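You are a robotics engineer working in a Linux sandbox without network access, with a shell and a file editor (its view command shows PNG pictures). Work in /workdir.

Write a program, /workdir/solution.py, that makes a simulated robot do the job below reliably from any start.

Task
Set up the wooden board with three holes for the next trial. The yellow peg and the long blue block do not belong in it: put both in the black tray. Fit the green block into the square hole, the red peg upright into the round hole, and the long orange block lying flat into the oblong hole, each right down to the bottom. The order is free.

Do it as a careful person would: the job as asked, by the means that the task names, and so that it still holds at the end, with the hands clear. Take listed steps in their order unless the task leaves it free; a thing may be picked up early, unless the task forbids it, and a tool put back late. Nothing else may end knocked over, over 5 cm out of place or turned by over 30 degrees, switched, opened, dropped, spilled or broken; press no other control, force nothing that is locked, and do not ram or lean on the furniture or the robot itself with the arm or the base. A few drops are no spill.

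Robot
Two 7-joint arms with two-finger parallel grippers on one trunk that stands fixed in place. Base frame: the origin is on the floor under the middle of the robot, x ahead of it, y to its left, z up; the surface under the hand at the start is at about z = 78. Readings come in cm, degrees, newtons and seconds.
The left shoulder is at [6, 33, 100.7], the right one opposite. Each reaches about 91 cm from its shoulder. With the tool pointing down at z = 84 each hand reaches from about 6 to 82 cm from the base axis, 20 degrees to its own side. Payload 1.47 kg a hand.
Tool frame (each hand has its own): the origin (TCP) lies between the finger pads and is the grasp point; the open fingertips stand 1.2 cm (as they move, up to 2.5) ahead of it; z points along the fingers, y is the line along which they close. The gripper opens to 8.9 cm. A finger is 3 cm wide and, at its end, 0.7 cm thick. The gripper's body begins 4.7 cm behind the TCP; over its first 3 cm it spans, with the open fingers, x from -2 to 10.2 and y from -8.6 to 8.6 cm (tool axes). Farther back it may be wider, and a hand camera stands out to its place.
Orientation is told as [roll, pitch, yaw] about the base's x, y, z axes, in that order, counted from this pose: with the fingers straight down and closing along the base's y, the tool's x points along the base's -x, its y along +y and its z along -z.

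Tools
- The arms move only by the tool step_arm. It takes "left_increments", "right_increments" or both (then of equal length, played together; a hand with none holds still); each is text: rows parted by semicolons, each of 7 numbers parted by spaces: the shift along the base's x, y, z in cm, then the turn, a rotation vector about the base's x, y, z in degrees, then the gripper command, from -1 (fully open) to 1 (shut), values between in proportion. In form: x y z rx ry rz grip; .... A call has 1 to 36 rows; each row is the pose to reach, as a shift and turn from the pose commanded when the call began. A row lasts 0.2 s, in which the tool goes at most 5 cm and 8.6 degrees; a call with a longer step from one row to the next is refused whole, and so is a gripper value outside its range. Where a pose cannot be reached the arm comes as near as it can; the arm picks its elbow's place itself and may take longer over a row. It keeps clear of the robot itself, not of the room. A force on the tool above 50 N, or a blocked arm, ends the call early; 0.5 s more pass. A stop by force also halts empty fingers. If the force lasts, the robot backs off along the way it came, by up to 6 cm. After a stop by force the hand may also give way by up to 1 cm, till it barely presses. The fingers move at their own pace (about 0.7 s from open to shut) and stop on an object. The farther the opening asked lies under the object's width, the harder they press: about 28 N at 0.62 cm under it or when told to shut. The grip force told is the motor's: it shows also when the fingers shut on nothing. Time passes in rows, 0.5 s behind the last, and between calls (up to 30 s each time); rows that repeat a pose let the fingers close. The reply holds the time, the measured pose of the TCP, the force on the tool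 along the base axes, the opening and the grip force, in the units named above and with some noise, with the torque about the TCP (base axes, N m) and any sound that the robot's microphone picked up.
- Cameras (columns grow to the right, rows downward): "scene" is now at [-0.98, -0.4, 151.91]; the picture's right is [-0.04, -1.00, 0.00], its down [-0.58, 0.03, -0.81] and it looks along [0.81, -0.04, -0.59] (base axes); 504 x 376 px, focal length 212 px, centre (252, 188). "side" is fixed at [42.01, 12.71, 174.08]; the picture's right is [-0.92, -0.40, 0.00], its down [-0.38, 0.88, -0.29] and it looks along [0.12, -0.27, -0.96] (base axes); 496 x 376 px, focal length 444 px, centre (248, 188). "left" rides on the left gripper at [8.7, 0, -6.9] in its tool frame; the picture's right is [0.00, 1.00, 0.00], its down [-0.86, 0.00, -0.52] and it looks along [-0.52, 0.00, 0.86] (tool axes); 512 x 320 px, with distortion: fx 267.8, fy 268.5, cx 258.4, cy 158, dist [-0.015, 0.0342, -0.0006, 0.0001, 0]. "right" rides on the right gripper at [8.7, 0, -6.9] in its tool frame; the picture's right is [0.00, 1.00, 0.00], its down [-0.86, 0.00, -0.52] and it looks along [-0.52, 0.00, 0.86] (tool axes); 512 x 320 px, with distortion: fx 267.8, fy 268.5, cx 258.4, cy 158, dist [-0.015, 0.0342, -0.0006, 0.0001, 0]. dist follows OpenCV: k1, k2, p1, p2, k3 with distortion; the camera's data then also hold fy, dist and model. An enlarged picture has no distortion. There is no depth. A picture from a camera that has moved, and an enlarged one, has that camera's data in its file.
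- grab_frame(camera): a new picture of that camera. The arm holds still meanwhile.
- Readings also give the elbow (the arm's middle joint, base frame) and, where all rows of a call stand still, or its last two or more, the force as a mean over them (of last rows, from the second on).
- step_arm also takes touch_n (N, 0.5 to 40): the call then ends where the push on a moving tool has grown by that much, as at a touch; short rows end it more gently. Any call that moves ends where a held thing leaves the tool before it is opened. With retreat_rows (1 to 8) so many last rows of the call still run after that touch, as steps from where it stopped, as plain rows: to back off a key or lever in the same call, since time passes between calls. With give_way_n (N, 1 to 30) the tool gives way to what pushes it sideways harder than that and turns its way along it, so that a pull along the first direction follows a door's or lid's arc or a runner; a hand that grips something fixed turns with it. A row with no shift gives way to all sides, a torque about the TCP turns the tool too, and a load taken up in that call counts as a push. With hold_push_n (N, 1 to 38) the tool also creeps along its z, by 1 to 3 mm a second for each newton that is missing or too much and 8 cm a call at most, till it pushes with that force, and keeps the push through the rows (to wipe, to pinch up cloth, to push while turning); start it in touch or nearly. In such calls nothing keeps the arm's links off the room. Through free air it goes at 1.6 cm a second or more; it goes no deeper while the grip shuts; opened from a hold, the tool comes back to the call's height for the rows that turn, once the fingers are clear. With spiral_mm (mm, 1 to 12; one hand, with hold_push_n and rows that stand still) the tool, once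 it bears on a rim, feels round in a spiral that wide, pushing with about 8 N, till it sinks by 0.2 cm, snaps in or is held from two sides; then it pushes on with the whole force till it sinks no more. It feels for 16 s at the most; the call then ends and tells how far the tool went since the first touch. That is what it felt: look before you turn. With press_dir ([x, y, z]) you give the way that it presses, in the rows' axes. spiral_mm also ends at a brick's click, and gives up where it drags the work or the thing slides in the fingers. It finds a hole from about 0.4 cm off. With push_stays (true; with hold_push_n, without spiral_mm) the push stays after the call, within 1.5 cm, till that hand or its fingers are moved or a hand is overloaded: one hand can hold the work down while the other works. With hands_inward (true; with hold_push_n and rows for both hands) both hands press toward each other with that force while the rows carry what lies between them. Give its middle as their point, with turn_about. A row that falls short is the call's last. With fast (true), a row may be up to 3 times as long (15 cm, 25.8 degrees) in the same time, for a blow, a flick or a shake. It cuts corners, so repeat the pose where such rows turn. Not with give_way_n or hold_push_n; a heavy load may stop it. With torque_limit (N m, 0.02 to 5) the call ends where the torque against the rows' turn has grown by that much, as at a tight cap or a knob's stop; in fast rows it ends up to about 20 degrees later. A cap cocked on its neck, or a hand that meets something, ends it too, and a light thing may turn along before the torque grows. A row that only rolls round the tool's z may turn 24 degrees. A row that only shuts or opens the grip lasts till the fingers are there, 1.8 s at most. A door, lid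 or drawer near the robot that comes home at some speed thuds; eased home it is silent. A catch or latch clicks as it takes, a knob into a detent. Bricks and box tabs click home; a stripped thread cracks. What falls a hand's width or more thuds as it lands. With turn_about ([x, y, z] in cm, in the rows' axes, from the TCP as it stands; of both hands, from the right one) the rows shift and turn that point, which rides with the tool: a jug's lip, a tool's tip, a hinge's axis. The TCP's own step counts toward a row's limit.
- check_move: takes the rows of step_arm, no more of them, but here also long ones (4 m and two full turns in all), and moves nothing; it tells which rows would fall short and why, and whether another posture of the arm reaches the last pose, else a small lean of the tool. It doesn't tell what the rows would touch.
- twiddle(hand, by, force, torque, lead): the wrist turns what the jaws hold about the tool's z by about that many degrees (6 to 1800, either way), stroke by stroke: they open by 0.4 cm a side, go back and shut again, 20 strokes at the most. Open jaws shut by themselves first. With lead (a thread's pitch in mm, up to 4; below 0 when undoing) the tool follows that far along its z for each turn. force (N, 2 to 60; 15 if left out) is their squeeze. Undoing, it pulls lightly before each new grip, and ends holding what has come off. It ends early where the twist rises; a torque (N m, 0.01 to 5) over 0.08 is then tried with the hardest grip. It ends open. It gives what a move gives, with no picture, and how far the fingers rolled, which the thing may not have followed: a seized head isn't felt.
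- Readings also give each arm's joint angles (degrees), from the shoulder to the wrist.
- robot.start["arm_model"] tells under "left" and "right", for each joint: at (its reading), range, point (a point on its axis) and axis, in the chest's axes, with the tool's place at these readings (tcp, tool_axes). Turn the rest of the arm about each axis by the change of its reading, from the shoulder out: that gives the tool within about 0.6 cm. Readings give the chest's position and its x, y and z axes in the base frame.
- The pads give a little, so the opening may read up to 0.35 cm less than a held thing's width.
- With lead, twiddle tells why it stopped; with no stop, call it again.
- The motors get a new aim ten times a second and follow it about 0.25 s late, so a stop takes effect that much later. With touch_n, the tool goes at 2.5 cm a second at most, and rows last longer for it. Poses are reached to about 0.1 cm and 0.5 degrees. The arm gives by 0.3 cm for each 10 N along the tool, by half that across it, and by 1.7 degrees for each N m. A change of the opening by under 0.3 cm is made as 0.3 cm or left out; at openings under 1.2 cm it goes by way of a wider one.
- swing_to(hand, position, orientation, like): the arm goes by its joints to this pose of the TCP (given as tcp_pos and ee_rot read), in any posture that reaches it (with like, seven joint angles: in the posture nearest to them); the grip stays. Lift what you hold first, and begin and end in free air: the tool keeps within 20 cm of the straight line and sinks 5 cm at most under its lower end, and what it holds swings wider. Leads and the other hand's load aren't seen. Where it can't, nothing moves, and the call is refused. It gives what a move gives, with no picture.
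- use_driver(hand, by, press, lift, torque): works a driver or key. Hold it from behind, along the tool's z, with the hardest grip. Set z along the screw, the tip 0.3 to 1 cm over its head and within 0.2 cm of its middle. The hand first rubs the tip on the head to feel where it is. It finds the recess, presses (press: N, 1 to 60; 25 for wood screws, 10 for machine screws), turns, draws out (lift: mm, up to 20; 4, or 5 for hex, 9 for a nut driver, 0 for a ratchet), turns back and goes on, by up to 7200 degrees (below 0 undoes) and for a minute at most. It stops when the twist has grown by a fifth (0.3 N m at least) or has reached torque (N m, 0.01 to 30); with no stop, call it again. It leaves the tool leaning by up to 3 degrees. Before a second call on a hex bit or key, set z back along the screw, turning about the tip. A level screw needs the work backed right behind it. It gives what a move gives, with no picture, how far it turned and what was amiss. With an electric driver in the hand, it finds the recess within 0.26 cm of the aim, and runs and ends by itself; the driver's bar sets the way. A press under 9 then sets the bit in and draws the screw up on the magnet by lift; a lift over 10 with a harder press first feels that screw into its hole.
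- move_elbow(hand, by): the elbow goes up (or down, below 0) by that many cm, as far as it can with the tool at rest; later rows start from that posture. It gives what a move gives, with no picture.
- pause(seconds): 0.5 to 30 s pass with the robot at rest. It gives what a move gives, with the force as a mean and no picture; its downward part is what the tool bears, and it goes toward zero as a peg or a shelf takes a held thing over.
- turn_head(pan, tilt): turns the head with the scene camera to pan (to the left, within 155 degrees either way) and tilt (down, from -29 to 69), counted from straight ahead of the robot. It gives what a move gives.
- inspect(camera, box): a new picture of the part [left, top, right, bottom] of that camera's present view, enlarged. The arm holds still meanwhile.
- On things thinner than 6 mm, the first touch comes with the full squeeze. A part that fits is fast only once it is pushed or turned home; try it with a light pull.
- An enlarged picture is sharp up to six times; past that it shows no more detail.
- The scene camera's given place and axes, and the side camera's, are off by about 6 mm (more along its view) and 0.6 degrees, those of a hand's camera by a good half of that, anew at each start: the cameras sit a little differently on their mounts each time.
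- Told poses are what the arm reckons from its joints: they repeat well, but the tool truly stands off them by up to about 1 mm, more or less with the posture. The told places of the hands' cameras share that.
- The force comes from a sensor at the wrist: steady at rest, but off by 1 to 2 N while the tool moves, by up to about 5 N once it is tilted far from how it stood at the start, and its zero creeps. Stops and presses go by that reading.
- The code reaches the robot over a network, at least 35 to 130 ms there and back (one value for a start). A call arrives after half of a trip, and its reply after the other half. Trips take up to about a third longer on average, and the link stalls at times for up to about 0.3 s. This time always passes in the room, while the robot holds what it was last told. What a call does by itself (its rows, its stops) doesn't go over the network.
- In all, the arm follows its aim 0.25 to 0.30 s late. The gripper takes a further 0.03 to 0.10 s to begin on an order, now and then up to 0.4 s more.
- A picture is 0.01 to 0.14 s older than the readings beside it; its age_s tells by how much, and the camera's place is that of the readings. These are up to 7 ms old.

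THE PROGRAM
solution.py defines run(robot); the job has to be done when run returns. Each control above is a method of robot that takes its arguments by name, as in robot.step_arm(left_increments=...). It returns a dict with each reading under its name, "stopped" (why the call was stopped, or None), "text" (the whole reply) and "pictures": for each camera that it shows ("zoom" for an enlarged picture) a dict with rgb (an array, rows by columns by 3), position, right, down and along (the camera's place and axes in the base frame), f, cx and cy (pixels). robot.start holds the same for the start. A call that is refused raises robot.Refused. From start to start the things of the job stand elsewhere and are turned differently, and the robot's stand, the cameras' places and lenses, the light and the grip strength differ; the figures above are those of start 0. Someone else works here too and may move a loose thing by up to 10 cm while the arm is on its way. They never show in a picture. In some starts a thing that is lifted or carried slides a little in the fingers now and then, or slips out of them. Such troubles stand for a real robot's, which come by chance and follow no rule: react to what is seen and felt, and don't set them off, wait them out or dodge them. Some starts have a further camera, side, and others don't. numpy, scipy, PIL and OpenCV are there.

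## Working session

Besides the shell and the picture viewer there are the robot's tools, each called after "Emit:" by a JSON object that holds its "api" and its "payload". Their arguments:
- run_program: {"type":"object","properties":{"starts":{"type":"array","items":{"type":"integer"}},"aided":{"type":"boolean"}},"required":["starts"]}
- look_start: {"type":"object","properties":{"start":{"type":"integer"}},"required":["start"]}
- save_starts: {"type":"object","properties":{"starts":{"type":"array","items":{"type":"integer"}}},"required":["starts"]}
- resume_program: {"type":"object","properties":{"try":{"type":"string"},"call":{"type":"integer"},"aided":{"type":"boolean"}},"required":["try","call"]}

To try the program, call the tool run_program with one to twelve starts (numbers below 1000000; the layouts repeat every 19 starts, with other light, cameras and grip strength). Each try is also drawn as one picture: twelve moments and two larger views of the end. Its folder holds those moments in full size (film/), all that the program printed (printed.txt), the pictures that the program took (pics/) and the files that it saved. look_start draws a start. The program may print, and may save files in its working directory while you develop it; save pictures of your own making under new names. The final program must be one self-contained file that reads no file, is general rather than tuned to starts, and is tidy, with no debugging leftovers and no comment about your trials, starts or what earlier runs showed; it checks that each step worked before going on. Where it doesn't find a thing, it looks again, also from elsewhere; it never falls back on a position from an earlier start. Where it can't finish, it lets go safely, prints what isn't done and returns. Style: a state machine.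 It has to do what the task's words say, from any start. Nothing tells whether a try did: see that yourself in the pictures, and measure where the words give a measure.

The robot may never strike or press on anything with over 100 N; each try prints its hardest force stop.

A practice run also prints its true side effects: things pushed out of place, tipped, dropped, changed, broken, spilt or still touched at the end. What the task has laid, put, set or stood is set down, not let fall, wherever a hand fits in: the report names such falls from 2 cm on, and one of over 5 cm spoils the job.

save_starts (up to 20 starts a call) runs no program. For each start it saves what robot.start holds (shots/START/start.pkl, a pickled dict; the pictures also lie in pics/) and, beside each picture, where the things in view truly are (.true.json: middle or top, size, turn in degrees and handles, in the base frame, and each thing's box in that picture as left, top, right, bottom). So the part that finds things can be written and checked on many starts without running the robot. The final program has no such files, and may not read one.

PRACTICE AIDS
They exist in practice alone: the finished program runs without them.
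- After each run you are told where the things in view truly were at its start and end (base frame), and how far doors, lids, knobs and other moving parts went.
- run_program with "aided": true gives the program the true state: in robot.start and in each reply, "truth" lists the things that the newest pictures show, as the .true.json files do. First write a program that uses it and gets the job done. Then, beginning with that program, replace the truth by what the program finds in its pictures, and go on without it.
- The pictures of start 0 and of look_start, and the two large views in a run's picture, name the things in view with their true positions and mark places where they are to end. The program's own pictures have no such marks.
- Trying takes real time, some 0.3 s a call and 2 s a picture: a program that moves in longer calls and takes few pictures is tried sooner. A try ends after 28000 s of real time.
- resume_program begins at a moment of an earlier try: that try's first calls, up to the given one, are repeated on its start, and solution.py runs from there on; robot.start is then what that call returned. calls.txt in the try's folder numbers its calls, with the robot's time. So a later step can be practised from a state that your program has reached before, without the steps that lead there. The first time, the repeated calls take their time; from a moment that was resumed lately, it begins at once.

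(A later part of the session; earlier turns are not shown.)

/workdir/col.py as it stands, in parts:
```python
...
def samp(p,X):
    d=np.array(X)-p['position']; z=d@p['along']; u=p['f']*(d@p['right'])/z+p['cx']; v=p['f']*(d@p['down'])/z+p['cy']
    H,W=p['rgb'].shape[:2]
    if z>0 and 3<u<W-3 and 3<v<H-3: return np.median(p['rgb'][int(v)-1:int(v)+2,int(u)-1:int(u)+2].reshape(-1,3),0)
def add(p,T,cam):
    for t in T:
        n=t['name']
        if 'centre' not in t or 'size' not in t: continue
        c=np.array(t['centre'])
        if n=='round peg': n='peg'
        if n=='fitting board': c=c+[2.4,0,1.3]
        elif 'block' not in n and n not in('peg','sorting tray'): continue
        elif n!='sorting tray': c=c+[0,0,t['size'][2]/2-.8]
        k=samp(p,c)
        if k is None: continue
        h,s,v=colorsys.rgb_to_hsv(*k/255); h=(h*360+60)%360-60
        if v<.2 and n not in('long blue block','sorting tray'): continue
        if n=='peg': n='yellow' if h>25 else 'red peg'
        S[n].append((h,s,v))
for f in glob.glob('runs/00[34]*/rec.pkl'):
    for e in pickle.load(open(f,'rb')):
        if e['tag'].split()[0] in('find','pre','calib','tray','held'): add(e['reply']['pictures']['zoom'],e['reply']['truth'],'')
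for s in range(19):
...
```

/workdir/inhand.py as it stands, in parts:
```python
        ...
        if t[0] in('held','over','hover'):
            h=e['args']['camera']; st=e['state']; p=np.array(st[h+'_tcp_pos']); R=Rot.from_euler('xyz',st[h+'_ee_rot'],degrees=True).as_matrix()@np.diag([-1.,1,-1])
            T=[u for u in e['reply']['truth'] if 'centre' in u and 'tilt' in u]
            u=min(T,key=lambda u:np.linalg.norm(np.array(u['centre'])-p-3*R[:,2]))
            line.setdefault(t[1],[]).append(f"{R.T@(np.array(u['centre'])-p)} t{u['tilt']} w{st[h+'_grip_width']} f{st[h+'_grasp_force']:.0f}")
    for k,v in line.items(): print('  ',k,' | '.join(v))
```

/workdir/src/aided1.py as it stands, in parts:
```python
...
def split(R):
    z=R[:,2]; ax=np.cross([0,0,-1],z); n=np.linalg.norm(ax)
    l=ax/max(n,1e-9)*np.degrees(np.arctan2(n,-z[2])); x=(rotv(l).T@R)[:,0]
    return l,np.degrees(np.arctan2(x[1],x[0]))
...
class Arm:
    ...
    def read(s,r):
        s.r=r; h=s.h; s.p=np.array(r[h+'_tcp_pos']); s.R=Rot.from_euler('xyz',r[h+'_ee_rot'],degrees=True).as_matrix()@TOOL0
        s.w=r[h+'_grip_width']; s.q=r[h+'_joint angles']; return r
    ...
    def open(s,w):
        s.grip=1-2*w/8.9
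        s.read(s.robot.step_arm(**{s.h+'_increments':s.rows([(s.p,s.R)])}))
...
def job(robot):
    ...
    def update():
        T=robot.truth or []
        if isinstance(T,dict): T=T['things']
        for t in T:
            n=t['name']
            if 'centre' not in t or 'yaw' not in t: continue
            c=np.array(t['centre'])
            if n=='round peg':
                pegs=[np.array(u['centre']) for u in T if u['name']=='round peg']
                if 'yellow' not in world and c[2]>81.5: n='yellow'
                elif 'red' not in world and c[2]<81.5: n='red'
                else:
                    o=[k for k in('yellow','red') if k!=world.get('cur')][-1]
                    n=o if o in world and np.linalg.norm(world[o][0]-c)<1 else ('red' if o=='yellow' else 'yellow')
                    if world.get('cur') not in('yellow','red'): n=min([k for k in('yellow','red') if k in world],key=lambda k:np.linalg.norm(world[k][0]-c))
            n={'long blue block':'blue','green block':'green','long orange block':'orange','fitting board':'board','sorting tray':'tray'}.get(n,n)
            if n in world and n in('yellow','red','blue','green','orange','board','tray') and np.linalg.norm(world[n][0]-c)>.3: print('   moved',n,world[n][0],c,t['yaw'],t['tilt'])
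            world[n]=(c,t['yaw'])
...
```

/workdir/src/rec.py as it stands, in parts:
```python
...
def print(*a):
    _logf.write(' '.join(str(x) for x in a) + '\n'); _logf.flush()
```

View /workdir/m.png

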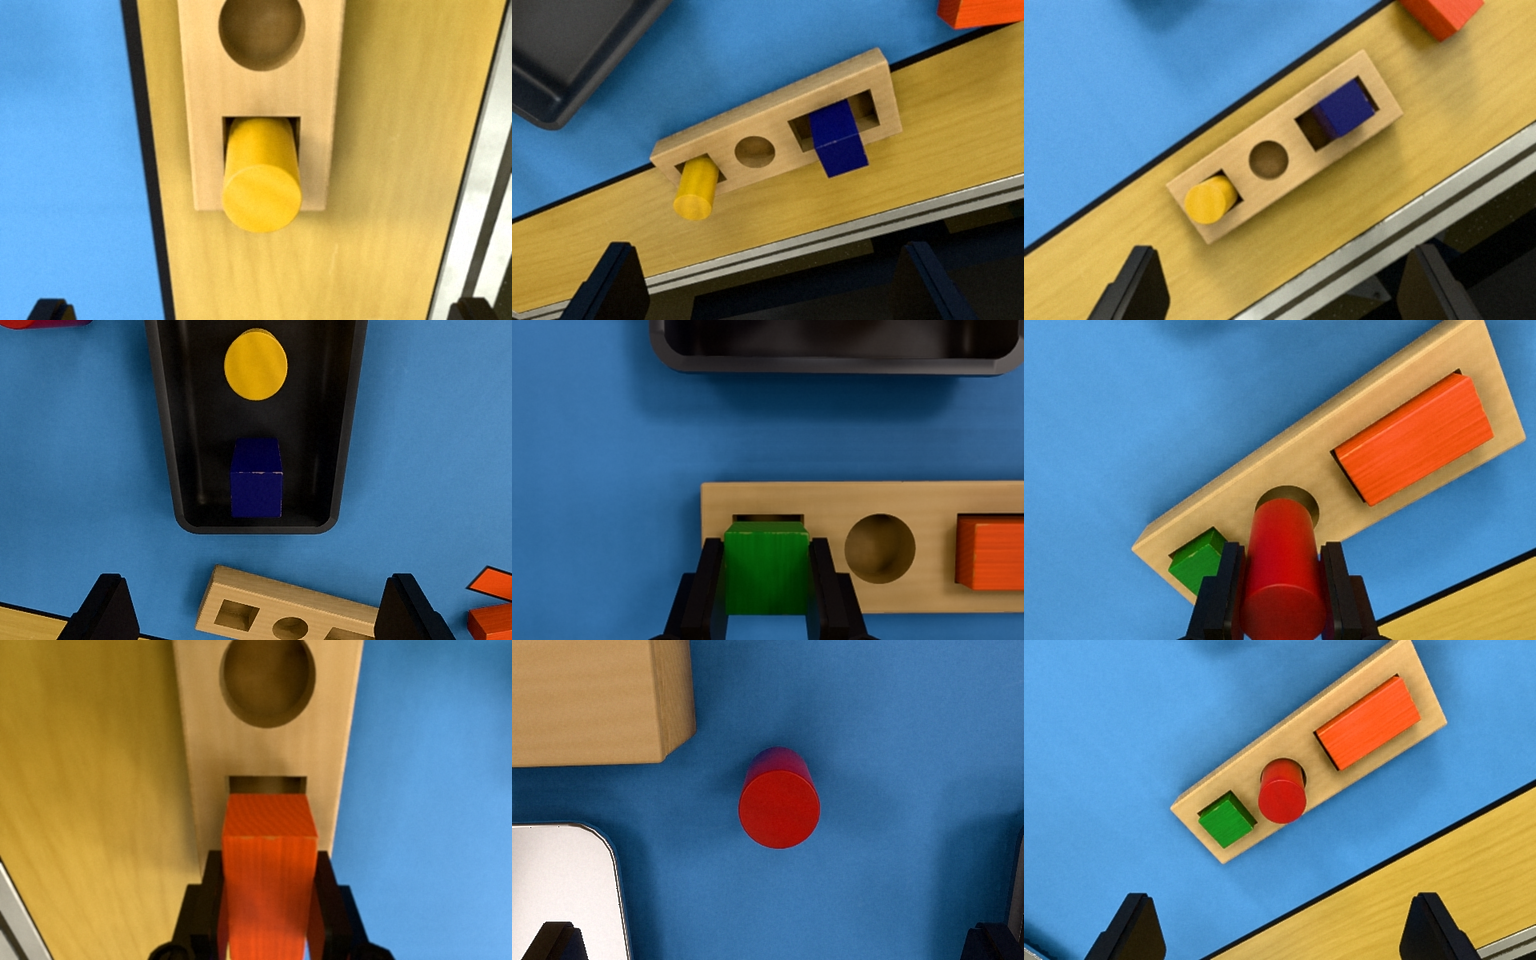

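```bash
cd /workdir/src && cat > a_base.py <<'E'
"""Sets up the fitting board: yellow peg and blue block go to the black tray;
green block, red peg and orange block go into their holes.

Lengths are in cm, angles in degrees, poses are 4x4 matrices in the base frame.
Things are found by fitting their solid shapes to colours and edges, first in
the head camera and then, close up, in a hand camera that is calibrated on the
board. `Job` is the state machine that does the work.
"""
import itertools

import cv2
import numpy as np
from scipy.ndimage import map_coordinates
from scipy.spatial.transform import Rotation

UP = np.array([0.0, 0.0, 1.0])
TABLE_Z = 78.0
WORK_AREA = ((26.0, 98.0), (-68.0, 58.0))

BOARD_SIZE = (6.4, 20.0, 2.6)
HOLE_DEPTH = 1.8
# For each piece, its hole: place along the board, and size across and along it.
HOLES = {"orange": (5.3, 3.4, 6.4), "green": (-6.8, 3.4, 3.4), "red": (-1.5, 3.4, 3.4)}
TRAY_SIZE = (16.0, 11.0, 3.2)
TRAY_INSIDE = (14.6, 9.6)
TRAY_FLOOR = 0.4
PIECE_WIDTH = 3.0


# ------------------------------------------------------------------ geometry

def wrap(angle):
    return (angle + 180.0) % 360.0 - 180.0


def norm(vector, axis=-1):
    return np.linalg.norm(vector, axis=axis)


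def unit(vector):
    vector = np.asarray(vector, float)
    return vector / np.maximum(norm(vector), 1e-9)[..., None]


def turn(vector):
    """Rotation matrix of a rotation vector (or of many)."""
    return Rotation.from_rotvec(vector, degrees=True).as_matrix()


def turn_vector(rotation):
    return Rotation.from_matrix(rotation).as_rotvec(degrees=True)


def yawed(angle):
    return turn(np.multiply.outer(angle, UP))


def heading(angle):
    return yawed(angle)[..., 0]


def bearing(vector):
    return np.degrees(np.arctan2(vector[..., 1], vector[..., 0]))


def angle_between(a, b):
    return np.degrees(np.arccos(np.clip(np.sum(unit(a) * unit(b), -1), -1.0, 1.0)))


def pose(position, rotation=np.eye(3)):
    """One pose, or a stack of them."""
    position = np.asarray(position, float)
    out = np.zeros(np.broadcast_shapes(position.shape[:-1], rotation.shape[:-2]) + (4, 4))
    out[..., :3, :3], out[..., :3, 3], out[..., 3, 3] = rotation, position, 1.0
    return out


def place_of(frame):
    return frame[..., :3, 3]


def axes_of(frame):
    return frame[..., :3, :3]


def inverse(frame):
    return pose(-axes_of(frame).T @ place_of(frame), axes_of(frame).T)


def carried(frame, points):
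    """Points given in a frame (or in each of many), in that frame's parent."""
    return np.asarray(points) @ np.swapaxes(axes_of(frame), -1, -2) + place_of(frame)[..., None, :]


def within(frame, points):
    """Points given in a frame's parent, in that frame."""
    return (points - place_of(frame)) @ axes_of(frame)


def shifted(frame, shift):
    return pose(place_of(frame) + shift, axes_of(frame))


def nudged(frame, step, axes=np.eye(3)):
    """The frame shifted by step[:3] and turned about its origin by step[3:], along given axes."""
    step = np.asarray(step, float)
    return pose(place_of(frame) + step[..., :3] @ axes.T, turn(step[..., 3:] @ axes.T) @ axes_of(frame))


def grid(*ticks):
    return np.stack(np.meshgrid(*ticks, indexing="ij"), -1).reshape(-1, len(ticks)).astype(float)


def steps(reach, step):
    count = int(round(reach / step))
    return np.arange(-count, count + 1) * step


def ramp(value, low, high):
    return np.clip((value - low) / (high - low), 0.0, 1.0)
E
cat > b_shape.py <<'E'


# -------------------------------------------------------------------- shapes

# Middle and half width of the hue, least saturation, least brightness.
COLOURS = {
    "red": (-3.0, 11.0, 0.45, 0.14),
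    "orange": (15.5, 8.0, 0.45, 0.22),
    "yellow": (45.0, 10.0, 0.68, 0.22),
    "green": (122.0, 40.0, 0.28, 0.09),
    "blue": (243.0, 18.0, 0.25, 0.05),
    "purple": (-45.0, 26.0, 0.25, 0.14),
    "wood": (37.0, 13.0, 0.22, 0.25),
    "mat": (209.0, 14.0, 0.2, 0.12),
}


def rectangle(across, along, y=0.0):
    return np.array([[1, -1], [1, 1], [-1, 1], [-1, -1]]) * [across / 2, along / 2] + [0.0, y]


def circle(diameter, y=0.0):
    return heading(np.arange(24) * 15.0)[:, :2] * diameter / 2 + [0.0, y]


def rounded(across, along, radius):
    corners = rectangle(across - 2 * radius, along - 2 * radius)
    return np.vstack([corner + radius * heading(90.0 * (k - 1) + np.arange(4) * 30.0)[:, :2]
                      for k, corner in enumerate(corners)])


class Shape:
    """A solid as samples of its edges and of its coloured skin, about its middle."""

    def __init__(self, colour, size, is_round=False):
        self.colour, self.size, self.is_round = colour, np.array(size, float), is_round
        self.spacing = max(0.4, self.size.max() / 30)
        self.edges, self.skin = np.zeros((0, 15)), np.zeros((0, 6))

    def add_edge(self, start, end, normals, smooth=False, rim=False):
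        """Rows: point, direction, both faces' normals, length, only-an-outline, rim of a hole."""
        count = max(1, int(norm(end - start) / self.spacing))
        points = start + np.outer((np.arange(count) + 0.5) / count, end - start)
        rest = [*unit(end - start), *normals[0], *normals[1], norm(end - start) / count, smooth, rim]
        self.edges = np.vstack([self.edges, np.hstack([points, np.tile(rest, (count, 1))])])

    def add_prism(self, top, foot=None):
        """The edges of a convex body with these outlines on top and underneath."""
        top = np.insert(top, 2, self.size[2] / 2, axis=1)
        foot = np.insert(top[:, :2] if foot is None else foot, 2, -self.size[2] / 2, axis=1)
        walls = unit(np.cross(np.roll(top, -1, 0) - top, top - foot))
        for k in range(len(top)):
            self.add_edge(top[k - 1], top[k], (UP, walls[k - 1]))
            self.add_edge(foot[k - 1], foot[k], (-UP, walls[k - 1]))
            self.add_edge(foot[k], top[k], (walls[k - 1], walls[k]), smooth=len(top) > 4)

    def add_hole(self, outline):
        rim = np.insert(outline, 2, self.size[2] / 2, axis=1)
        for k in range(len(rim)):
            inward = unit(np.cross(UP, rim[k] - rim[k - 1]))
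            self.add_edge(rim[k - 1], rim[k], (UP, inward), rim=True)

    def add_skin(self, points, normals):
        self.skin = np.vstack([self.skin, np.hstack([points, np.broadcast_to(normals, points.shape)])])

    def corners(self):
        """Points whose hull is the solid."""
        outline = circle(self.size[0]) if self.is_round else rectangle(*self.size[:2])
        return np.vstack([np.insert(outline, 2, z * self.size[2] / 2, axis=1) for z in (-1, 1)])


def make_piece(colour, length, is_round=False):
    """A block or peg; its length lies along its own z."""
    shape = Shape(colour, (PIECE_WIDTH, PIECE_WIDTH, length), is_round)
    shape.add_prism(circle(PIECE_WIDTH) if is_round else rectangle(PIECE_WIDTH, PIECE_WIDTH))
    across, along = np.array([-0.9, 0.0, 0.9]), np.arange(0.6 - length / 2, length / 2 - 0.5, 0.8)
    for side in (-1, 1):
        shape.add_skin(grid(across, across, [side * length / 2]), side * UP)
    for angle in np.arange(0, 360, 30 if is_round else 90):
        wall = grid([PIECE_WIDTH / 2], [0.0] if is_round else across, along)
        shape.add_skin(wall @ yawed(angle).T, heading(angle))
    return shape


def make_board():
    shape = Shape("wood", BOARD_SIZE)
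    shape.add_prism(rectangle(BOARD_SIZE[0] - 0.1, BOARD_SIZE[1] - 0.1), rectangle(*BOARD_SIZE[:2]))
    for name, (y, across, along) in HOLES.items():
        shape.add_hole(circle(across, y) if name == "red" else rectangle(across, along, y))
    shape.add_skin(grid([-2.45, 2.45], steps(9.0, 1.5), [BOARD_SIZE[2] / 2]), UP)
    return shape


def make_tray():
    shape = Shape("black", TRAY_SIZE)
    shape.add_prism(rounded(*TRAY_SIZE[:2], 1.5), rounded(TRAY_SIZE[0] - 1.6, TRAY_SIZE[1] - 1.6, 1.0))
    shape.add_skin(grid(steps(6.9, 2.3), steps(4.6, 2.3), [TRAY_SIZE[2] / 2]), UP)
    return shape


PIECES = {
    "yellow": make_piece("yellow", 6.0, is_round=True),
    "blue": make_piece("blue", 6.0),
    "orange": make_piece("orange", 6.0),
    "green": make_piece("green", 3.0),
    "red": make_piece("red", 6.0, is_round=True),
}
SHAPES = {**PIECES, "board": make_board(), "tray": make_tray()}
LYING = turn([90.0, 0.0, 0.0])


def fingertip(opening):
    """How far the fingertips stand ahead of the TCP at this opening."""
    return np.interp(opening, [0.0, 1.8, 3.1, 4.0, 4.9, 6.7, 8.9], [2.42, 2.51, 2.49, 2.41, 2.32, 1.95, 1.2])


def finger_boxes(opening):
    """Both fingers as boxes (x, y and z ranges) in the tool frame, from the tips back."""
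    tip, gap = fingertip(opening), opening / 2
    parts = ((0.75, 0.0, 2.0), (1.35, 2.0, 4.2), (3.8, 4.2, 7.5))
    return [((-1.55, 1.55), (side * gap, side * (gap + thick)), (tip - back, tip - front))
            for side in (-1, 1) for thick, front, back in parts]
E
cat > c_view.py <<'E'


# ------------------------------------------------------------------ pictures

EDGE_BINS = 12


class View:
    """An undistorted picture with its camera; from a hand, also with the tool's pose."""

    def __init__(self, picture, tool=None, opening=0.0, mount=np.zeros(6)):
        rgb = cv2.GaussianBlur(np.asarray(picture["rgb"], np.float32) / 255, (0, 0), 0.8)
        self.lab, self.hsv = cv2.cvtColor(rgb, cv2.COLOR_RGB2Lab), cv2.cvtColor(rgb, cv2.COLOR_RGB2HSV)
        self.height, self.width = rgb.shape[:2]
        self.focal, self.centre = picture["f"], np.array([picture["cx"], picture["cy"]]) - 0.5
        axes = np.array([picture["right"], picture["down"], picture["along"]]).T
        self.told = pose(picture["position"], Rotation.from_matrix(axes).as_matrix())
        self.tool, self.opening, self.cache = tool, opening, {}
        self.set_mount(mount)

    def set_mount(self, mount):
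        """Corrects the camera's told pose by a shift and a turn in its own axes."""
        self.camera = nudged(self.told, mount, axes_of(self.told))

    def project(self, points):
        local = within(self.camera, points)
        return self.focal * local[..., :2] / np.maximum(local[..., 2:], 0.1) + self.centre

    def scale(self, point):
        """Pixels per cm at this point."""
        return self.focal / max(within(self.camera, point)[2], 1.0)

    def lookup(self, pixels):
        """Rows, columns and whether the pixels lie in the picture."""
        u, v = np.rint(pixels[..., 0]).astype(int), np.rint(pixels[..., 1]).astype(int)
        inside = (u > 1) & (u < self.width - 2) & (v > 1) & (v < self.height - 2)
        return np.clip(v, 0, self.height - 1), np.clip(u, 0, self.width - 1), inside

    def outline(self, points):
        """Mask of the convex body that these points span."""
        mask = np.zeros((self.height, self.width), np.uint8)
        cv2.fillConvexPoly(mask, cv2.convexHull(np.rint(self.project(points)).astype(np.int32)), 1)
        return mask

    def colour(self, name):
        """For each pixel, from 0 to 1, how well it has this colour."""
        if name not in self.cache:
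            hue, saturation, value = cv2.split(self.hsv)
            if name == "black":
                match = ramp(-saturation * value, -0.16, -0.10) * ramp(-value, -0.72, -0.55)
            else:
                middle, spread, least_saturation, least_value = COLOURS[name]
                match = (ramp(spread - abs(wrap(hue - middle)), -1.5, 1.5)
                         * ramp(saturation - least_saturation, -0.08, 0.08)
                         * ramp(value / least_value, 0.7, 1.3))
            self.cache[name] = match.astype(np.float32)
        return self.cache[name]

    def fingers(self):
        if "fingers" not in self.cache:
            mask = np.zeros((self.height, self.width), np.uint8)
            if self.tool is not None:
                for box in finger_boxes(self.opening):
                    mask |= self.outline(carried(self.tool, grid(*box)))
                mask = widened(mask, self.focal / 45)
            self.cache["fingers"] = mask > 0
        return self.cache["fingers"]

    def hidden(self, shape, held=False):
        """Pixels where the fingers or a piece may stand in front of this shape."""
        key = ("hidden", shape.colour, held)
        if key not in self.cache:
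            mask = np.zeros_like(self.fingers()) if held else self.fingers()
            if shape.colour not in PIECES:
                pieces = np.max([self.colour(name) for name in PIECES], axis=0) > 0.6
                pieces &= (self.colour("wood") < 0.5) | (self.hsv[..., 1] > 0.8)
                solid = cv2.morphologyEx(pieces.astype(np.uint8), cv2.MORPH_OPEN, np.ones((5, 5)))
                mask = mask | (widened(solid, 2) > 0)
            self.cache[key] = mask
        return self.cache[key]

    def edges(self, slack):
        """For each direction and pixel, how surely an edge runs within `slack` pixels."""
        slack = max(1, int(round(slack)))
        if slack not in self.cache:
            gx, gy = (cv2.Sobel(self.lab, cv2.CV_32F, k, 1 - k, scale=1 / 8) for k in (1, 0))
            xx, xy, yy = (gx * gx).sum(2), (gx * gy).sum(2), (gy * gy).sum(2)
            power, across = np.hypot(xx - yy, 2 * xy), np.arctan2(2 * xy, xx - yy) / 2
            strength = power / (power + 2.0 ** 2)
            maps = []
            for k in range(EDGE_BINS):
                sharp = (strength * np.sin(across - k * np.pi / EDGE_BINS) ** 16).astype(np.float32)
                maps.append(np.max([sharp, 0.9 * widened(sharp, slack), 0.5 * widened(sharp, 2 * slack)], 0))
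            self.cache[slack] = np.array(maps)
        return self.cache[slack]


def widened(mask, radius):
    size = 2 * int(round(radius)) + 1
    return cv2.dilate(mask, cv2.getStructuringElement(cv2.MORPH_ELLIPSE, (size, size)))


def edges_in_view(edges, frames, view):
    """For edge samples at these poses: pixels, outward normals, lengths in view, which are outline."""
    sight = within_each(frames, place_of(view.camera))[..., None, :] - edges[:, :3]
    first, second = (sight * edges[:, 6:9]).sum(-1) > 0, (sight * edges[:, 9:12]).sum(-1) > 0
    smooth, rim = edges[:, 13] > 0, edges[:, 14] > 0
    pixels = view.project(carried(frames, edges[:, :3]))
    along = view.project(carried(frames, edges[:, :3] + 0.01 * edges[:, 3:6])) - pixels
    away = np.where(rim[:, None], edges[:, 9:12], edges[:, 6:9] + edges[:, 9:12])
    away = view.project(carried(frames, edges[:, :3] + 0.01 * away)) - pixels
    normals = unit(along[..., ::-1] * [1, -1])
    normals *= np.where((normals * away).sum(-1) < 0, -1, 1)[..., None]
    visible = np.where(smooth, first ^ second, first | second)
    return pixels, normals, visible * norm(along) * 100 * edges[:, 12], (first ^ second) & ~rim


def within_each(frames, point):
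    return np.einsum("...ij,...i->...j", axes_of(frames), point - place_of(frames))


def average(values, weights, seen, unseen):
    """Weighted mean along the last axis, counting what is not seen as `unseen`, at half weight."""
    weights = weights * np.where(seen, 1.0, 0.5)
    return (np.where(seen, values, unseen) * weights).sum(-1) / np.maximum(weights.sum(-1), 1e-9)


def colour_score(shape, frames, view, held=False, stride=1):
    """How much of the shape's visible skin has its colour."""
    skin = shape.skin[::stride]
    sight = unit(within_each(frames, place_of(view.camera))[..., None, :] - skin[:, :3])
    facing = np.maximum((sight * skin[:, 3:]).sum(-1), 0.0)
    v, u, inside = view.lookup(view.project(carried(frames, skin[:, :3])))
    seen = inside & ~view.hidden(shape, held)[v, u]
    return average(view.colour(shape.colour)[v, u], facing, seen, 0.5)


def edge_score(shape, frames, view, slack, held=False, stride=1):
    """How much of the shape's edges is there, less what of its colour lies outside of it."""
    scale = view.scale(place_of(frames).reshape(-1, 3).mean(0))
    pixels, normals, lengths, outline = edges_in_view(shape.edges[::stride], frames, view)
    hidden = view.hidden(shape, held)
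    v, u, inside = view.lookup(pixels)
    direction = np.rint((bearing(normals) + 90) / 180 * EDGE_BINS).astype(int) % EDGE_BINS
    weights = lengths * np.where(outline | (shape.edges[::stride, 14] > 0), 1.0, 0.4)
    found = average(view.edges(slack * scale)[direction, v, u], weights, inside & ~hidden[v, u], 0.3)
    if shape.colour == "wood":
        return found
    v, u, inside = view.lookup(pixels + normals * (slack + 0.3) * scale)
    spill = average(view.colour(shape.colour)[v, u], lengths * outline, inside & ~hidden[v, u], 0.1)
    return found * (1 - 0.7 * spill)


def score(shape, frames, views, slack, held=False, stride=1):
    """From 0 to 1, how well the shape at each of these poses explains the views."""
    scores = np.ones(len(frames))
    for start, view in itertools.product(range(0, len(frames), 2000), views):
        part = frames[start:start + 2000]
        scores[start:start + 2000] *= (colour_score(shape, part, view, held, stride) ** 2
                                       * edge_score(shape, part, view, slack, held, stride))
    return scores ** (1 / len(views))


def best_of(shape, frames, views, slack, count=1, apart=1.5, held=False):
    """The best few poses that lie apart, as (score, pose), thinned out on a part of the samples."""
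    if len(frames) > 5000:
        match = np.concatenate([np.min([colour_score(shape, part, view, held, 3) for view in views], 0)
                                for part in np.array_split(frames, len(frames) // 5000)])
        frames = frames[match >= min(0.75, 0.85 * match.max())]
    if len(frames) > 5000:
        frames = frames[np.argsort(-score(shape, frames, views, slack, held, 7))[:5000]]
    scores, found = score(shape, frames, views, slack, held), []
    while len(found) < count and len(frames):
        best = scores.argmax()
        found.append((scores[best], frames[best]))
        others = norm(place_of(frames) - place_of(frames[best])) > apart
        frames, scores = frames[others], scores[others]
    return found


def match_edges(shape, frame, view, reach, held=False):
    """Looks across each visible edge for the edge in the picture, up to `reach` cm off.

    Gives the samples' points, the pixels found, the normals and the weights."""
    pixels, normals, lengths, outline = edges_in_view(shape.edges, frame, view)
    reach = max(2.0, reach * view.scale(place_of(frame)))
    offsets = steps(reach + 2.5, 0.5)
    line = pixels[:, None] + normals[:, None] * offsets[:, None]
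    v, u, inside = view.lookup(line)
    blocked = ~inside | view.hidden(shape, held)[v, u]
    use = (lengths > 0) & ~blocked[:, abs(offsets) <= 1].any(1)
    line, blocked, outline, rim = line[use], blocked[use], outline[use], shape.edges[use, 14] > 0
    side = normals[use][:, None, ::-1] * [1, -1]

    def profile(image):
        return np.mean([map_coordinates(image, np.moveaxis((line + k * side)[..., ::-1], -1, 0),
                                        order=1, mode="nearest") for k in (-1.5, 0.0, 1.5)], 0)

    lab = np.stack([profile(view.lab[..., k]) for k in range(3)], -1)
    change = (lab[:, 7:-3] - lab[:, 3:-7]) / 2
    strength = np.where(rim[:, None], np.maximum(-change[..., 0], 0.0), norm(change))
    match, offsets = profile(view.colour(shape.colour)), offsets[5:-5]
    inner, outer = match[:, :-10], match[:, 10:]
    likely = np.where(outline[:, None], (0.2 + inner) * (1.2 - outer), 0.2 + inner * np.maximum(outer, rim[:, None]))
    peak = (strength[:, 1:-1] > strength[:, :-2]) & (strength[:, 1:-1] >= strength[:, 2:])
    merit = np.sqrt(strength) * likely * np.exp(-0.7 * (offsets / reach) ** 2) * ~blocked[:, 5:-5]
    merit = merit[:, 1:-1] * peak
    rows, best = np.arange(len(line)), merit.argmax(1) + 1
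    before, at, after = (strength[rows, best + k] for k in (-1, 0, 1))
    offset = offsets[best] + np.clip(0.25 * (before - after) / np.minimum(before - 2 * at + after, -1e-6), -0.5, 0.5)
    weights = (merit.max(1) > 0) * at ** 2 / (at ** 2 + 2.0 ** 2) * np.where(outline | rim, 1.0, 0.4)
    return shape.edges[use, :3], pixels[use] + normals[use] * offset[:, None], normals[use], weights


def least_squares(misfit, values, spread, weights, cutoff):
    """A few robust Gauss-Newton steps; `spread` is how far each value is expected from zero."""
    values, free = values.copy(), np.flatnonzero(spread)
    for _ in range(3):
        errors = misfit(values)
        slopes = np.array([(misfit(values + 1e-3 * np.eye(len(values))[k]) - errors) / 1e-3 for k in free])
        trust = weights / (1 + (errors / cutoff) ** 2) ** 2 / 0.1 ** 2
        prior = 1 / spread[free] ** 2
        values[free] -= np.linalg.solve((slopes * trust) @ slopes.T + np.diag(prior),
                                        slopes @ (trust * errors) + prior * values[free])
    return values


def edge_errors(matches, frame, view):
    """How far, in cm, the matched edges lie from the shape's at this pose."""
    points, pixels, normals, _ = matches
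    return ((view.project(carried(frame, points)) - pixels) * normals).sum(1) / view.scale(place_of(frame))


def refine(shape, frame, views, spread, axes=np.eye(3), held=False):
    """The pose near `frame` that fits the edges best, free by `spread` along and about `axes`."""
    step = np.zeros(6)
    for reach in (0.5, 0.3, 0.2, 0.15):
        matches = [match_edges(shape, nudged(frame, step, axes), view, reach, held) for view in views]

        def misfit(values):
            moved = nudged(frame, values, axes)
            return np.concatenate([edge_errors(m, moved, view) for m, view in zip(matches, views)])

        step = least_squares(misfit, step, np.array(spread, float), np.concatenate([m[3] for m in matches]), reach / 2)
    return nudged(frame, step, axes)


def calibrate(views, boards, table_z):
    """From views of the board from several sides: the camera's mount error, the board, the misfit."""
    shape = SHAPES["board"]
    middle = pose([*np.mean([place_of(b)[:2] for b in boards], 0), table_z + BOARD_SIZE[2] / 2], axes_of(boards[0]))
    spread = np.array([0.3, 0.3, 0.3, 0.4, 0.4, 0.4, 3.0, 3.0, 0.1, 0.0, 0.0, 5.0])
    values = np.zeros(12)
    for reach in (0.3, 0.3, 0.2, 0.15):
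        matches = [match_edges(shape, board, view, reach) for board, view in zip(boards, views)]

        def misfit(values):
            for view in views:
                view.set_mount(values[:6])
            return np.concatenate([edge_errors(m, nudged(middle, values[6:]), view) for m, view in zip(matches, views)])

        weights = np.concatenate([m[3] for m in matches])
        values = least_squares(misfit, values, spread, weights, 10.0 if not values.any() else reach / 2)
        errors = misfit(values)
        boards = [nudged(middle, values[6:])] * len(views)
    return values[:6], boards[0], np.average(np.minimum(abs(errors), 0.15), weights=weights)
E
cat > ../dev.py <<'E'
import sys,pickle,glob,time,json
import numpy as np
exec(''.join(open(f'/workdir/src/{n}.py').read() for n in ['a_base','b_shape','c_view']))
np.set_printoptions(precision=2,suppress=True,linewidth=220)
TOOL0=np.diag([-1.,1,-1])
def load(run): return pickle.load(open(run+'/rec.pkl','rb'))
def mkview(e,mount=np.zeros(6)):
    h=e['args']['camera']; pic=list(e['reply']['pictures'].values())[0]
    if h=='scene': return View(pic)
    st=e['state']; T=pose(st[h+'_tcp_pos'],Rotation.from_euler('xyz',st[h+'_ee_rot'],degrees=True).as_matrix()@TOOL0)
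    return View(pic,T,st[h+'_grip_width'],mount)
NM={'blue':'long blue block','green':'green block','orange':'long orange block','board':'fitting board','tray':'sorting tray','red':'round peg','yellow':'round peg'}
def true(e,name,near=None):
    T=[t for t in e['reply']['truth'] if t['name']==NM[name] and t['centre'][0]<100]
    if not T: return None
    if near is not None: T.sort(key=lambda t:norm(np.array(t['centre'])-near))
    t=T[0]; R=yawed(t['yaw'])
    if name=='orange': R=R@LYING
    return pose(t['centre'],R)
def draw(e,view,items):
    im=np.ascontiguousarray(list(e['reply']['pictures'].values())[0]['rgb'][...,::-1])
    for shape,fr in items:
        px,n,l,o=edges_in_view(shape.edges,fr,view)
        for p in px[l>0]: cv2.circle(im,tuple(int(x) for x in np.rint(p*8)),8,(255,255,255),-1,cv2.LINE_AA,3)
    return im
def sheet(ims,cols,out='/workdir/m.png',scale=1):
    h=max(i.shape[0] for i in ims); w=max(i.shape[1] for i in ims)
    ims=[cv2.copyMakeBorder(i,0,h-i.shape[0],0,w-i.shape[1],0) for i in ims]
    while len(ims)%cols: ims.append(np.zeros_like(ims[0]))
    cv2.imwrite(out,cv2.resize(np.vstack([np.hstack(ims[i:i+cols]) for i in range(0,len(ims),cols)]),None,fx=scale,fy=scale,interpolation=cv2.INTER_AREA))
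E
cd ..; cat > t2.py <<'E'
from dev import *
M={}
for run in sorted(glob.glob('runs/00[34]*')):
    L=load(run)
    for h in('left','right'):
        es=[e for e in L if e['tag']=='calib' and e['args']['camera']==h]
        vs=[mkview(e) for e in es]; B=true(es[0],'board'); t0=time.time(); bs=[]; sc=[]
        for v in vs:
            g=grid(steps(2,.25),steps(2,.25),[0],[0],[0],steps(6,1.5))
            s,f=best_of(SHAPES['board'],nudged(B,g),[v],.2)[0]
            f=refine(SHAPES['board'],f,[v],(1,1,.4,0,0,3)); bs.append(f); sc.append(s)
        m,b,err=calibrate(vs,bs,78.0); M[run,h]=m
        print(run[5:],h[0],np.array(sc),'mount',m,'board',place_of(b)-place_of(B),round(wrap(bearing(b[:3,0])-180),2),round(err,3),round(time.time()-t0,1))
pickle.dump(M,open('mounts.pkl','wb'))
E
python3 t2.py
```

```text
003_start0 l [0.78 0.75 0.78 0.79] mount [-0.36  0.01  0.69  0.06 -0.12  0.04] board [0.08 0.07 0.09] 0.49 0.041 1.6
003_start0 r [0.77 0.74 0.86 0.79] mount [ 0.09  0.31  0.08  0.18 -0.16 -0.05] board [-0.07  0.06  0.03] 0.08 0.03 1.5
004_start1 l [0.8  0.73 0.89 0.77] mount [ 0.04 -0.19 -0.29  0.07  0.13  0.1 ] board [0.03 0.03 0.08] -0.15 0.029 1.5
004_start1 r [0.86 0.87 0.91 0.92] mount [-0.14 -0.08 -0.24  0.23 -0.11  0.03] board [-0.1   0.03  0.02] 0.15 0.03 1.5
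004_start10 l [0.81 0.76 0.81 0.75] mount [-0.18 -0.14 -0.12 -0.01  0.11  0.11] board [ 0.09  0.08 -0.01] -0.14 0.028 1.5
004_start10 r [0.79 0.7  0.86 0.81] mount [-0.18  0.22 -0.31 -0.1  -0.44 -0.07] board [-0.03 -0.02  0.05] -0.24 0.027 1.5
004_start18 l [0.76 0.71 0.83 0.78] mount [-0.05  0.14 -0.32 -0.13  0.09  0.18] board [-0.02 -0.13  0.  ] -0.34 0.038 1.5
004_start18 r [0.85 0.83 0.84 0.87] mount [ 0.2   0.02  0.11  0.07  0.02 -0.14] board [ 0.09 -0.08 -0.01] 0.27 0.03 1.5
004_start3 l [0.7  0.66 0.8  0.73] mount [ 0.03 -0.03 -0.15 -0.15  0.21  0.  ] board [ 0.04 -0.1   0.06] -0.13 0.035 1.5
004_start3 r [0.87 0.85 0.85 0.8 ] mount [-0.28  0.36 -0.27 -0.05 -0.06  0.07] board [-0.04  0.09  0.11] -0.46 0.035 1.5
004_start7 l [0.82 0.81 0.83 0.81] mount [ 0.01 -0.16 -0.38 -0.02  0.15  0.11] board [-0.03  0.04  0.03] -0.3 0.033 1.5
004_start7 r [0.76 0.73 0.82 0.74] mount [ 0.25  0.33  0.29 -0.09  0.02 -0.05] board [-0.05  0.07  0.01] 0.28 0.039 1.6
004_start8 l [0.65 0.64 0.77 0.69] mount [-0.05 -0.19 -0.68 -0.04  0.2   0.07] board [ 0.01 -0.08  0.04] -0.07 0.04 1.5
004_start8 r [0.84 0.81 0.81 0.71] mount [-0.21  0.19  0.66  0.02 -0.28  0.03] board [0.04 0.07 0.09] 0.11 0.031 1.5
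```

```bash
cd /workdir/src && cat > d_find.py <<'E'


# ------------------------------------------------------------ finding things

def hole_pose(board, name):
    """The middle of the bottom of a piece's hole."""
    return board @ pose([0.0, HOLES[name][0], BOARD_SIZE[2] / 2 - HOLE_DEPTH])


def half_height(shape, rotation):
    return abs(shape.corners() @ rotation[2]).max()


def stances(shape, step):
    """The ways in which a shape can rest on something level, as stacks of rotations."""
    if shape.colour not in PIECES:
        return [yawed(np.arange(0, 360 if shape.colour == "wood" else 180, step / 2))]
    standing = yawed(np.zeros(1) if shape.is_round else np.arange(0, 90, step))
    return [standing] + [yawed(np.arange(0, 180, step)) @ LYING] * int(shape.size[2] > PIECE_WIDTH)


def supports(spots, known, table_z):
    """The heights on which a piece may rest, each with the spots to which it applies."""
    levels, on_table = [], np.ones(len(spots), bool)
    spots = np.insert(spots, 2, table_z, axis=1)
    if "board" in known:
        local = within(known["board"], spots)[:, :2]
        on_table &= (abs(local) > np.array(BOARD_SIZE[:2]) / 2 - 1).any(1)
        levels.append((table_z + BOARD_SIZE[2], (abs(local) < np.array(BOARD_SIZE[:2]) / 2 + 1).all(1)))
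        near = [(abs(local - [0, y]) < [across / 2, along / 2]).all(1) for y, across, along in HOLES.values()]
        levels.append((table_z + BOARD_SIZE[2] - HOLE_DEPTH, np.any(near, 0)))
    if "tray" in known:
        in_tray = (abs(within(known["tray"], spots)[:, :2]) < np.array(TRAY_INSIDE) / 2).all(1)
        on_table &= ~in_tray
        levels.append((table_z + TRAY_FLOOR, in_tray))
    return levels + [(table_z, on_table)]


def coloured_at(shape, points, views):
    """Which points lie in some view, and look like the shape in every view that shows them."""
    fits, shown = np.ones(len(points), bool), np.zeros(len(points), bool)
    for view in views:
        v, u, inside = view.lookup(view.project(points))
        seen = inside & ~view.fingers()[v, u]
        blur = 0.15 if shape.colour in PIECES else 2.5
        match = widened(view.colour(shape.colour), blur * view.scale(np.append(place_of(view.camera)[:2], TABLE_Z)) / 1.5)
        fits &= ~seen | (match[v, u] > 0.5)
        shown |= seen
    return fits & shown


def search(shape, views, known, table_z, area=WORK_AREA, count=1):
    """The best level poses of a shape in these views, as (score, pose), best first."""
    is_piece = shape.colour in PIECES
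    step = 0.3 if is_piece else 0.5
    spots = grid(*(np.arange(low, high, step) for low, high in area))
    levels = supports(spots, known, table_z) if is_piece else [(table_z, np.ones(len(spots), bool))]
    found = []
    for rotations, (height, where) in itertools.product(stances(shape, 7.5), levels):
        middles = np.insert(spots[where], 2, height + half_height(shape, rotations[0]), axis=1)
        middles = middles[coloured_at(shape, middles, views)]
        if len(middles):
            frames = pose(middles[:, None], rotations).reshape(-1, 4, 4)
            found += best_of(shape, frames, views, 0.6 * step, count)
    polished = []
    for _, frame in sorted(found, key=lambda item: -item[0])[:2 * count + 1]:
        frame = refine(shape, frame, views, (0.5, 0.5, 0.0, 0.0, 0.0, 0.0 if is_upright_peg(shape, frame) else 5.0))
        polished.append((score(shape, frame[None], views, 0.1 if is_piece else 0.25)[0], frame))
    return sorted(polished, key=lambda item: -item[0])


def is_upright_peg(shape, frame):
    return shape.is_round and abs(frame[2, 2]) > 0.95


def around(point, reach):
    return tuple((middle - reach, middle + reach) for middle in point[:2])


def find_held(shape, view, expected):
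    """The score and the pose, in the tool frame, of a piece that may have slid between the pads."""
    moves = grid(steps(1.2, 0.3), [0.0], np.arange(-1.2, 2.5, 0.3), [0.0], steps(45.0, 5.0), [0.0])
    frames = view.tool @ nudged(expected, moves)
    _, frame = best_of(shape, frames, [view], 0.18, held=True)[0]
    frame = refine(shape, frame, [view], (0.5, 0.1, 0.5, 0.5, 6.0, 0.7), axes_of(view.tool), held=True)
    return score(shape, frame[None], [view], 0.1, held=True)[0], inverse(view.tool) @ frame
E
cd ..; sed -i "s/'c_view'\]/'c_view','d_find']/" dev.py; cat > t3.py <<'E'
from dev import *
M=pickle.load(open('mounts.pkl','rb'))
ims=[]
for run in sorted(glob.glob('runs/00[34]*')):
    L=load(run); print(run)
    for e in L:
        t=e['tag'].split(); h=e['args']['camera']
        if t[0] not in('pre','hover'): continue
        v=mkview(e,M[run,h]); name=t[1]; sh=SHAPES[name]; t0=time.time()
        if t[0]=='pre':
            T=true(e,name,place_of(v.tool)+v.tool[:3,2]*10); known={k:true(L[3],k) for k in('board','tray') if true(L[3],k) is not None}
            r=search(sh,[v],known,78.,around(place_of(T),12))
            s,f=r[0]; k=0
            line=f'  {name:7s} pre {s:.2f} {place_of(f)-place_of(T)} {(bearing(f[:3,0])-bearing(T[:3,0])+45)%90-45 if not sh.is_round else 0:5.1f} {time.time()-t0:.1f}s'
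            exp=inverse(shifted(v.tool,v.tool[:3,2]*8))@f
            if s<.6: ims.append(draw(e,v,[(sh,f)]))
        else:
            if v.opening<2: print(line); continue
            s,g=find_held(sh,v,exp); f=v.tool@g; T=true(e,name,place_of(f))
            line+=f' | held {s:.2f} {place_of(f)-place_of(T)} tilt {min(angle_between(k*f[:3,j],UP) for j in range(3) for k in(1,-1)):.1f}'
            d='board' if name in HOLES else 'tray'; B=true(e,d)
            s2,b=search(SHAPES[d],[v],{},78.,around(place_of(B),3))[0]
            line+=f' | {d} {s2:.2f} {place_of(b)-place_of(B)} {wrap(bearing(b[:3,0])-bearing(B[:3,0])):.1f}'
            if d=='board': line+=f' rel {(place_of(f)-place_of(T)-place_of(hole_pose(b,name))+place_of(hole_pose(B,name)))[:2]}'
            print(line,f'{time.time()-t0:.1f}s')
            if s<.6 or s2<.5: ims.append(draw(e,v,[(sh,f),(SHAPES[d],b)]))
print(len(ims))
if ims: sheet(ims[:12],3)
E
python3 t3.py
```

```text
runs/003_start0
  yellow  pre 0.64 [-0.02  0.05  0.  ]   0.0 1.0s | held 0.66 [-0.12  0.02 -0.05] tilt 0.6 | tray 0.35 [-1.42  0.18  0.  ] 179.6 1.7s
  blue    pre 0.49 [-0.02  0.04  0.  ]   0.1 1.5s | held 0.72 [-0.14  0.07 -0.23] tilt 3.9 | tray 0.35 [ 0.44 -0.31  0.  ] -179.5 1.3s
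  orange  pre 0.68 [-0.03  0.01  0.  ]   0.2 1.1s | held 0.59 [-0.02  0.29  0.17] tilt 16.5 | board 0.33 [-0.   -2.12  0.  ] -179.9 rel [-0.01 -8.19] 1.4s
  green   pre 0.88 [-0.07  0.02  0.  ]   0.6 0.8s | held 0.88 [-0.12 -0.01 -0.17] tilt 1.2 | board 0.49 [-0.03  0.03  0.  ] 0.5 rel [-0.03 -0.04] 1.0s
  red     pre 0.42 [-0.01  0.06  0.  ]   0.0 1.3s | held 0.41 [-0.4   0.35 -0.71] tilt 3.8 | board 0.57 [0.07 0.08 0.  ] 0.6 rel [-0.45  0.27] 1.2s
runs/004_start1
  yellow  pre 0.64 [0.07 0.01 0.  ]   0.0 2.2s | held 0.62 [-0.06  0.16 -0.14] tilt 1.1 | tray 0.47 [ 0.59 -0.17  0.  ] -0.2 1.5s
  blue    pre 0.68 [0.09 0.07 0.  ]  -0.2 1.0s | held 0.67 [-0.17  0.04 -0.26] tilt 1.0 | tray 0.33 [-0.91 -0.74  0.  ] -0.2 1.1s
  orange  pre 0.89 [-0.13  0.06  0.  ]   0.2 1.1s | held 0.61 [0.02 0.44 0.46] tilt 33.5 | board 0.36 [-0.06  0.01  0.  ] 0.0 rel [0.07 0.43] 1.3s
  green   pre 0.95 [-0.12  0.05  0.  ]   0.9 0.5s | held 0.85 [ 0.01 -0.1  -0.09] tilt 0.6 | board 0.27 [-0.19 -0.05  0.  ] -0.9 rel [ 0.09 -0.06] 0.8s
  red     pre 0.36 [0.05 0.08 0.  ]   0.0 1.0s | held 0.47 [-0.14  0.21 -0.25] tilt 2.0 | board 0.64 [0.03 0.04 0.  ] -0.0 rel [-0.18  0.18] 1.2s
runs/004_start10
  yellow  pre 0.66 [0.01 0.   0.  ]   0.0 1.1s
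  blue    pre 0.23 [ 0.   -0.03  0.  ]  -0.4 1.4s | held 0.52 [ 0.58  0.32 -1.56] tilt 14.8 | tray 0.34 [ 0.04 -0.36  0.  ] 0.1 1.0s
  orange  pre 0.96 [-0.06 -0.04  0.  ]   0.2 1.1s | held 0.70 [0.04 0.4  0.84] tilt 30.9 | board 0.33 [ 0.01 -2.19  0.  ] 179.7 rel [ 0.01 -8.01] 1.4s
  green   pre 0.97 [-0.05 -0.06  0.  ]  -0.2 0.4s | held 0.81 [-0.17  0.   -0.23] tilt 0.9 | board 0.53 [-0.06 -0.05  0.  ] 0.1 rel [-0.11  0.05] 0.7s
  red     pre 0.40 [0.07 0.06 0.  ]   0.0 1.0s | held 0.46 [-0.65  0.57 -1.09] tilt 5.0 | board 0.61 [0.06 0.09 0.  ] 0.1 rel [-0.71  0.48] 1.2s
runs/004_start18
  yellow  pre 0.65 [-0.05 -0.19  0.  ]   0.0 2.0s | held 0.59 [-0.41 -0.01 -0.41] tilt 10.3 | tray 0.50 [ 0.39 -0.55  0.  ] 179.8 1.1s
  blue    pre 0.69 [-0.05 -0.17  0.  ]  -0.3 1.5s | held 0.61 [-0.22 -0.1  -0.12] tilt 1.0 | tray 0.44 [0.37 0.24 0.  ] 179.7 1.1s
  orange  pre 0.93 [ 0.09 -0.09  0.  ]   0.8 1.1s | held 0.66 [ 0.15 -0.17 -0.23] tilt 0.2 | board 0.31 [ 0.1  -0.06  0.  ] 0.2 rel [ 0.03 -0.11] 1.4s
  green   pre 0.99 [ 0.12 -0.1   0.  ]   0.3 0.5s | held 0.76 [ 0.06 -0.1   0.87] tilt 23.6 | board 0.53 [ 0.19 -0.07  0.  ] 0.2 rel [-0.1  -0.03] 1.0s
  red     pre 0.47 [ 0.02 -0.18  0.  ]   0.0 0.9s | held 0.62 [-0.9   0.16 -0.57] tilt 9.2 | board 0.67 [-0.06 -0.08  0.  ] -0.3 rel [-0.85  0.25] 1.0s
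runs/004_start3
  yellow  pre 0.60 [ 0.05 -0.11  0.  ]   0.0 1.7s | held 0.69 [-0.01 -0.04 -0.08] tilt 1.1 | tray 0.39 [0.35 0.46 0.  ] 0.2 1.5s
  blue    pre 0.73 [ 0.06 -0.08  0.  ]   0.3 1.2s | held 0.68 [-0.09 -0.04 -0.11] tilt 0.4 | tray 0.45 [ 0.61 -0.36  0.  ] 0.4 1.1s
  orange  pre 0.86 [-0.07  0.05  0.  ]  -0.4 1.0s | held 0.72 [-0.07  0.07  0.01] tilt 0.2 | board 0.30 [ 0.06 -1.91  0.  ] 179.4 rel [-0.19 -8.63] 1.2s
  green   pre 0.94 [-0.06  0.13  0.  ]  -0.6 0.7s | held 0.84 [-0.09 -0.06  0.01] tilt 1.2 | board 0.24 [-0.37  0.05  0.  ] 177.3 rel [ 0.6  13.48] 0.8s
  red     pre 0.32 [ 0.04 -0.07  0.  ]   0.0 1.0s | held 0.48 [-0.05  0.05 -0.17] tilt 1.2 | board 0.54 [ 0.04 -0.05  0.  ] -0.0 rel [-0.09  0.11] 1.3s
runs/004_start7
  yellow  pre 0.61 [-0.1   0.07  0.  ]   0.0 1.0s | held 0.73 [-0.18  0.1  -0.21] tilt 1.3 | tray 0.47 [-0.16 -0.35  0.  ] -175.0 1.8s
  blue    pre 0.57 [-0.11  0.09  0.  ]  -0.5 1.4s | held 0.75 [-0.12  0.22 -0.13] tilt 1.7 | tray 0.49 [0.5  0.36 0.  ] -179.7 1.1s
  orange  pre 0.91 [-0.1   0.09  0.  ]   0.2 0.6s | held 0.69 [-0.18  0.78  0.33] tilt 41.0 | board 0.30 [-0.11 -2.1   0.  ] -179.7 rel [-0.04 -7.73] 1.3s
  green   pre 0.94 [-0.04  0.09  0.  ]  -0.1 0.5s | held 0.82 [-0.2   0.17 -0.19] tilt 1.3 | board 0.48 [-0.01  0.1   0.  ] 0.5 rel [-0.13  0.07] 0.8s
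  red     pre 0.36 [-0.04 -0.05  0.  ]   0.0 1.0s | held 0.34 [ 0.12 -0.27  0.21] tilt 5.9 | board 0.64 [-0.07 -0.01  0.  ] -0.1 rel [ 0.19 -0.25] 1.0s
runs/004_start8
  yellow  pre 0.56 [ 0.03 -0.07  0.  ]   0.0 2.1s | held 0.69 [ 0.68 -0.3   1.08] tilt 3.6 | tray 0.47 [0.43 0.2  0.  ] -0.5 1.5s
  blue    pre 0.68 [ 0.05 -0.03  0.  ]   0.7 1.0s | held 0.75 [-0.06 -0.07 -0.09] tilt 0.5 | tray 0.42 [0.4  0.23 0.  ] -0.4 1.1s
  orange  pre 0.95 [0.02 0.04 0.  ]   0.5 0.6s | held 0.69 [ 0.07 -0.04 -0.07] tilt 1.4 | board 0.30 [0.01 0.05 0.  ] 0.4 rel [ 0.02 -0.1 ] 1.4s
  green   pre 0.96 [0.02 0.03 0.  ]   0.5 0.5s | held 0.82 [ 0.05 -0.06 -0.02] tilt 1.1 | board 0.23 [-0.15  0.06  0.  ] 178.7 rel [ 0.35 13.48] 0.8s
  red     pre 0.39 [ 0.02 -0.06  0.  ]   0.0 1.0s | held 0.43 [-0.17  0.06 -0.17] tilt 1.7 | board 0.48 [-0.07 -0.09  0.  ] 0.0 rel [-0.1   0.16] 1.5s
43
```

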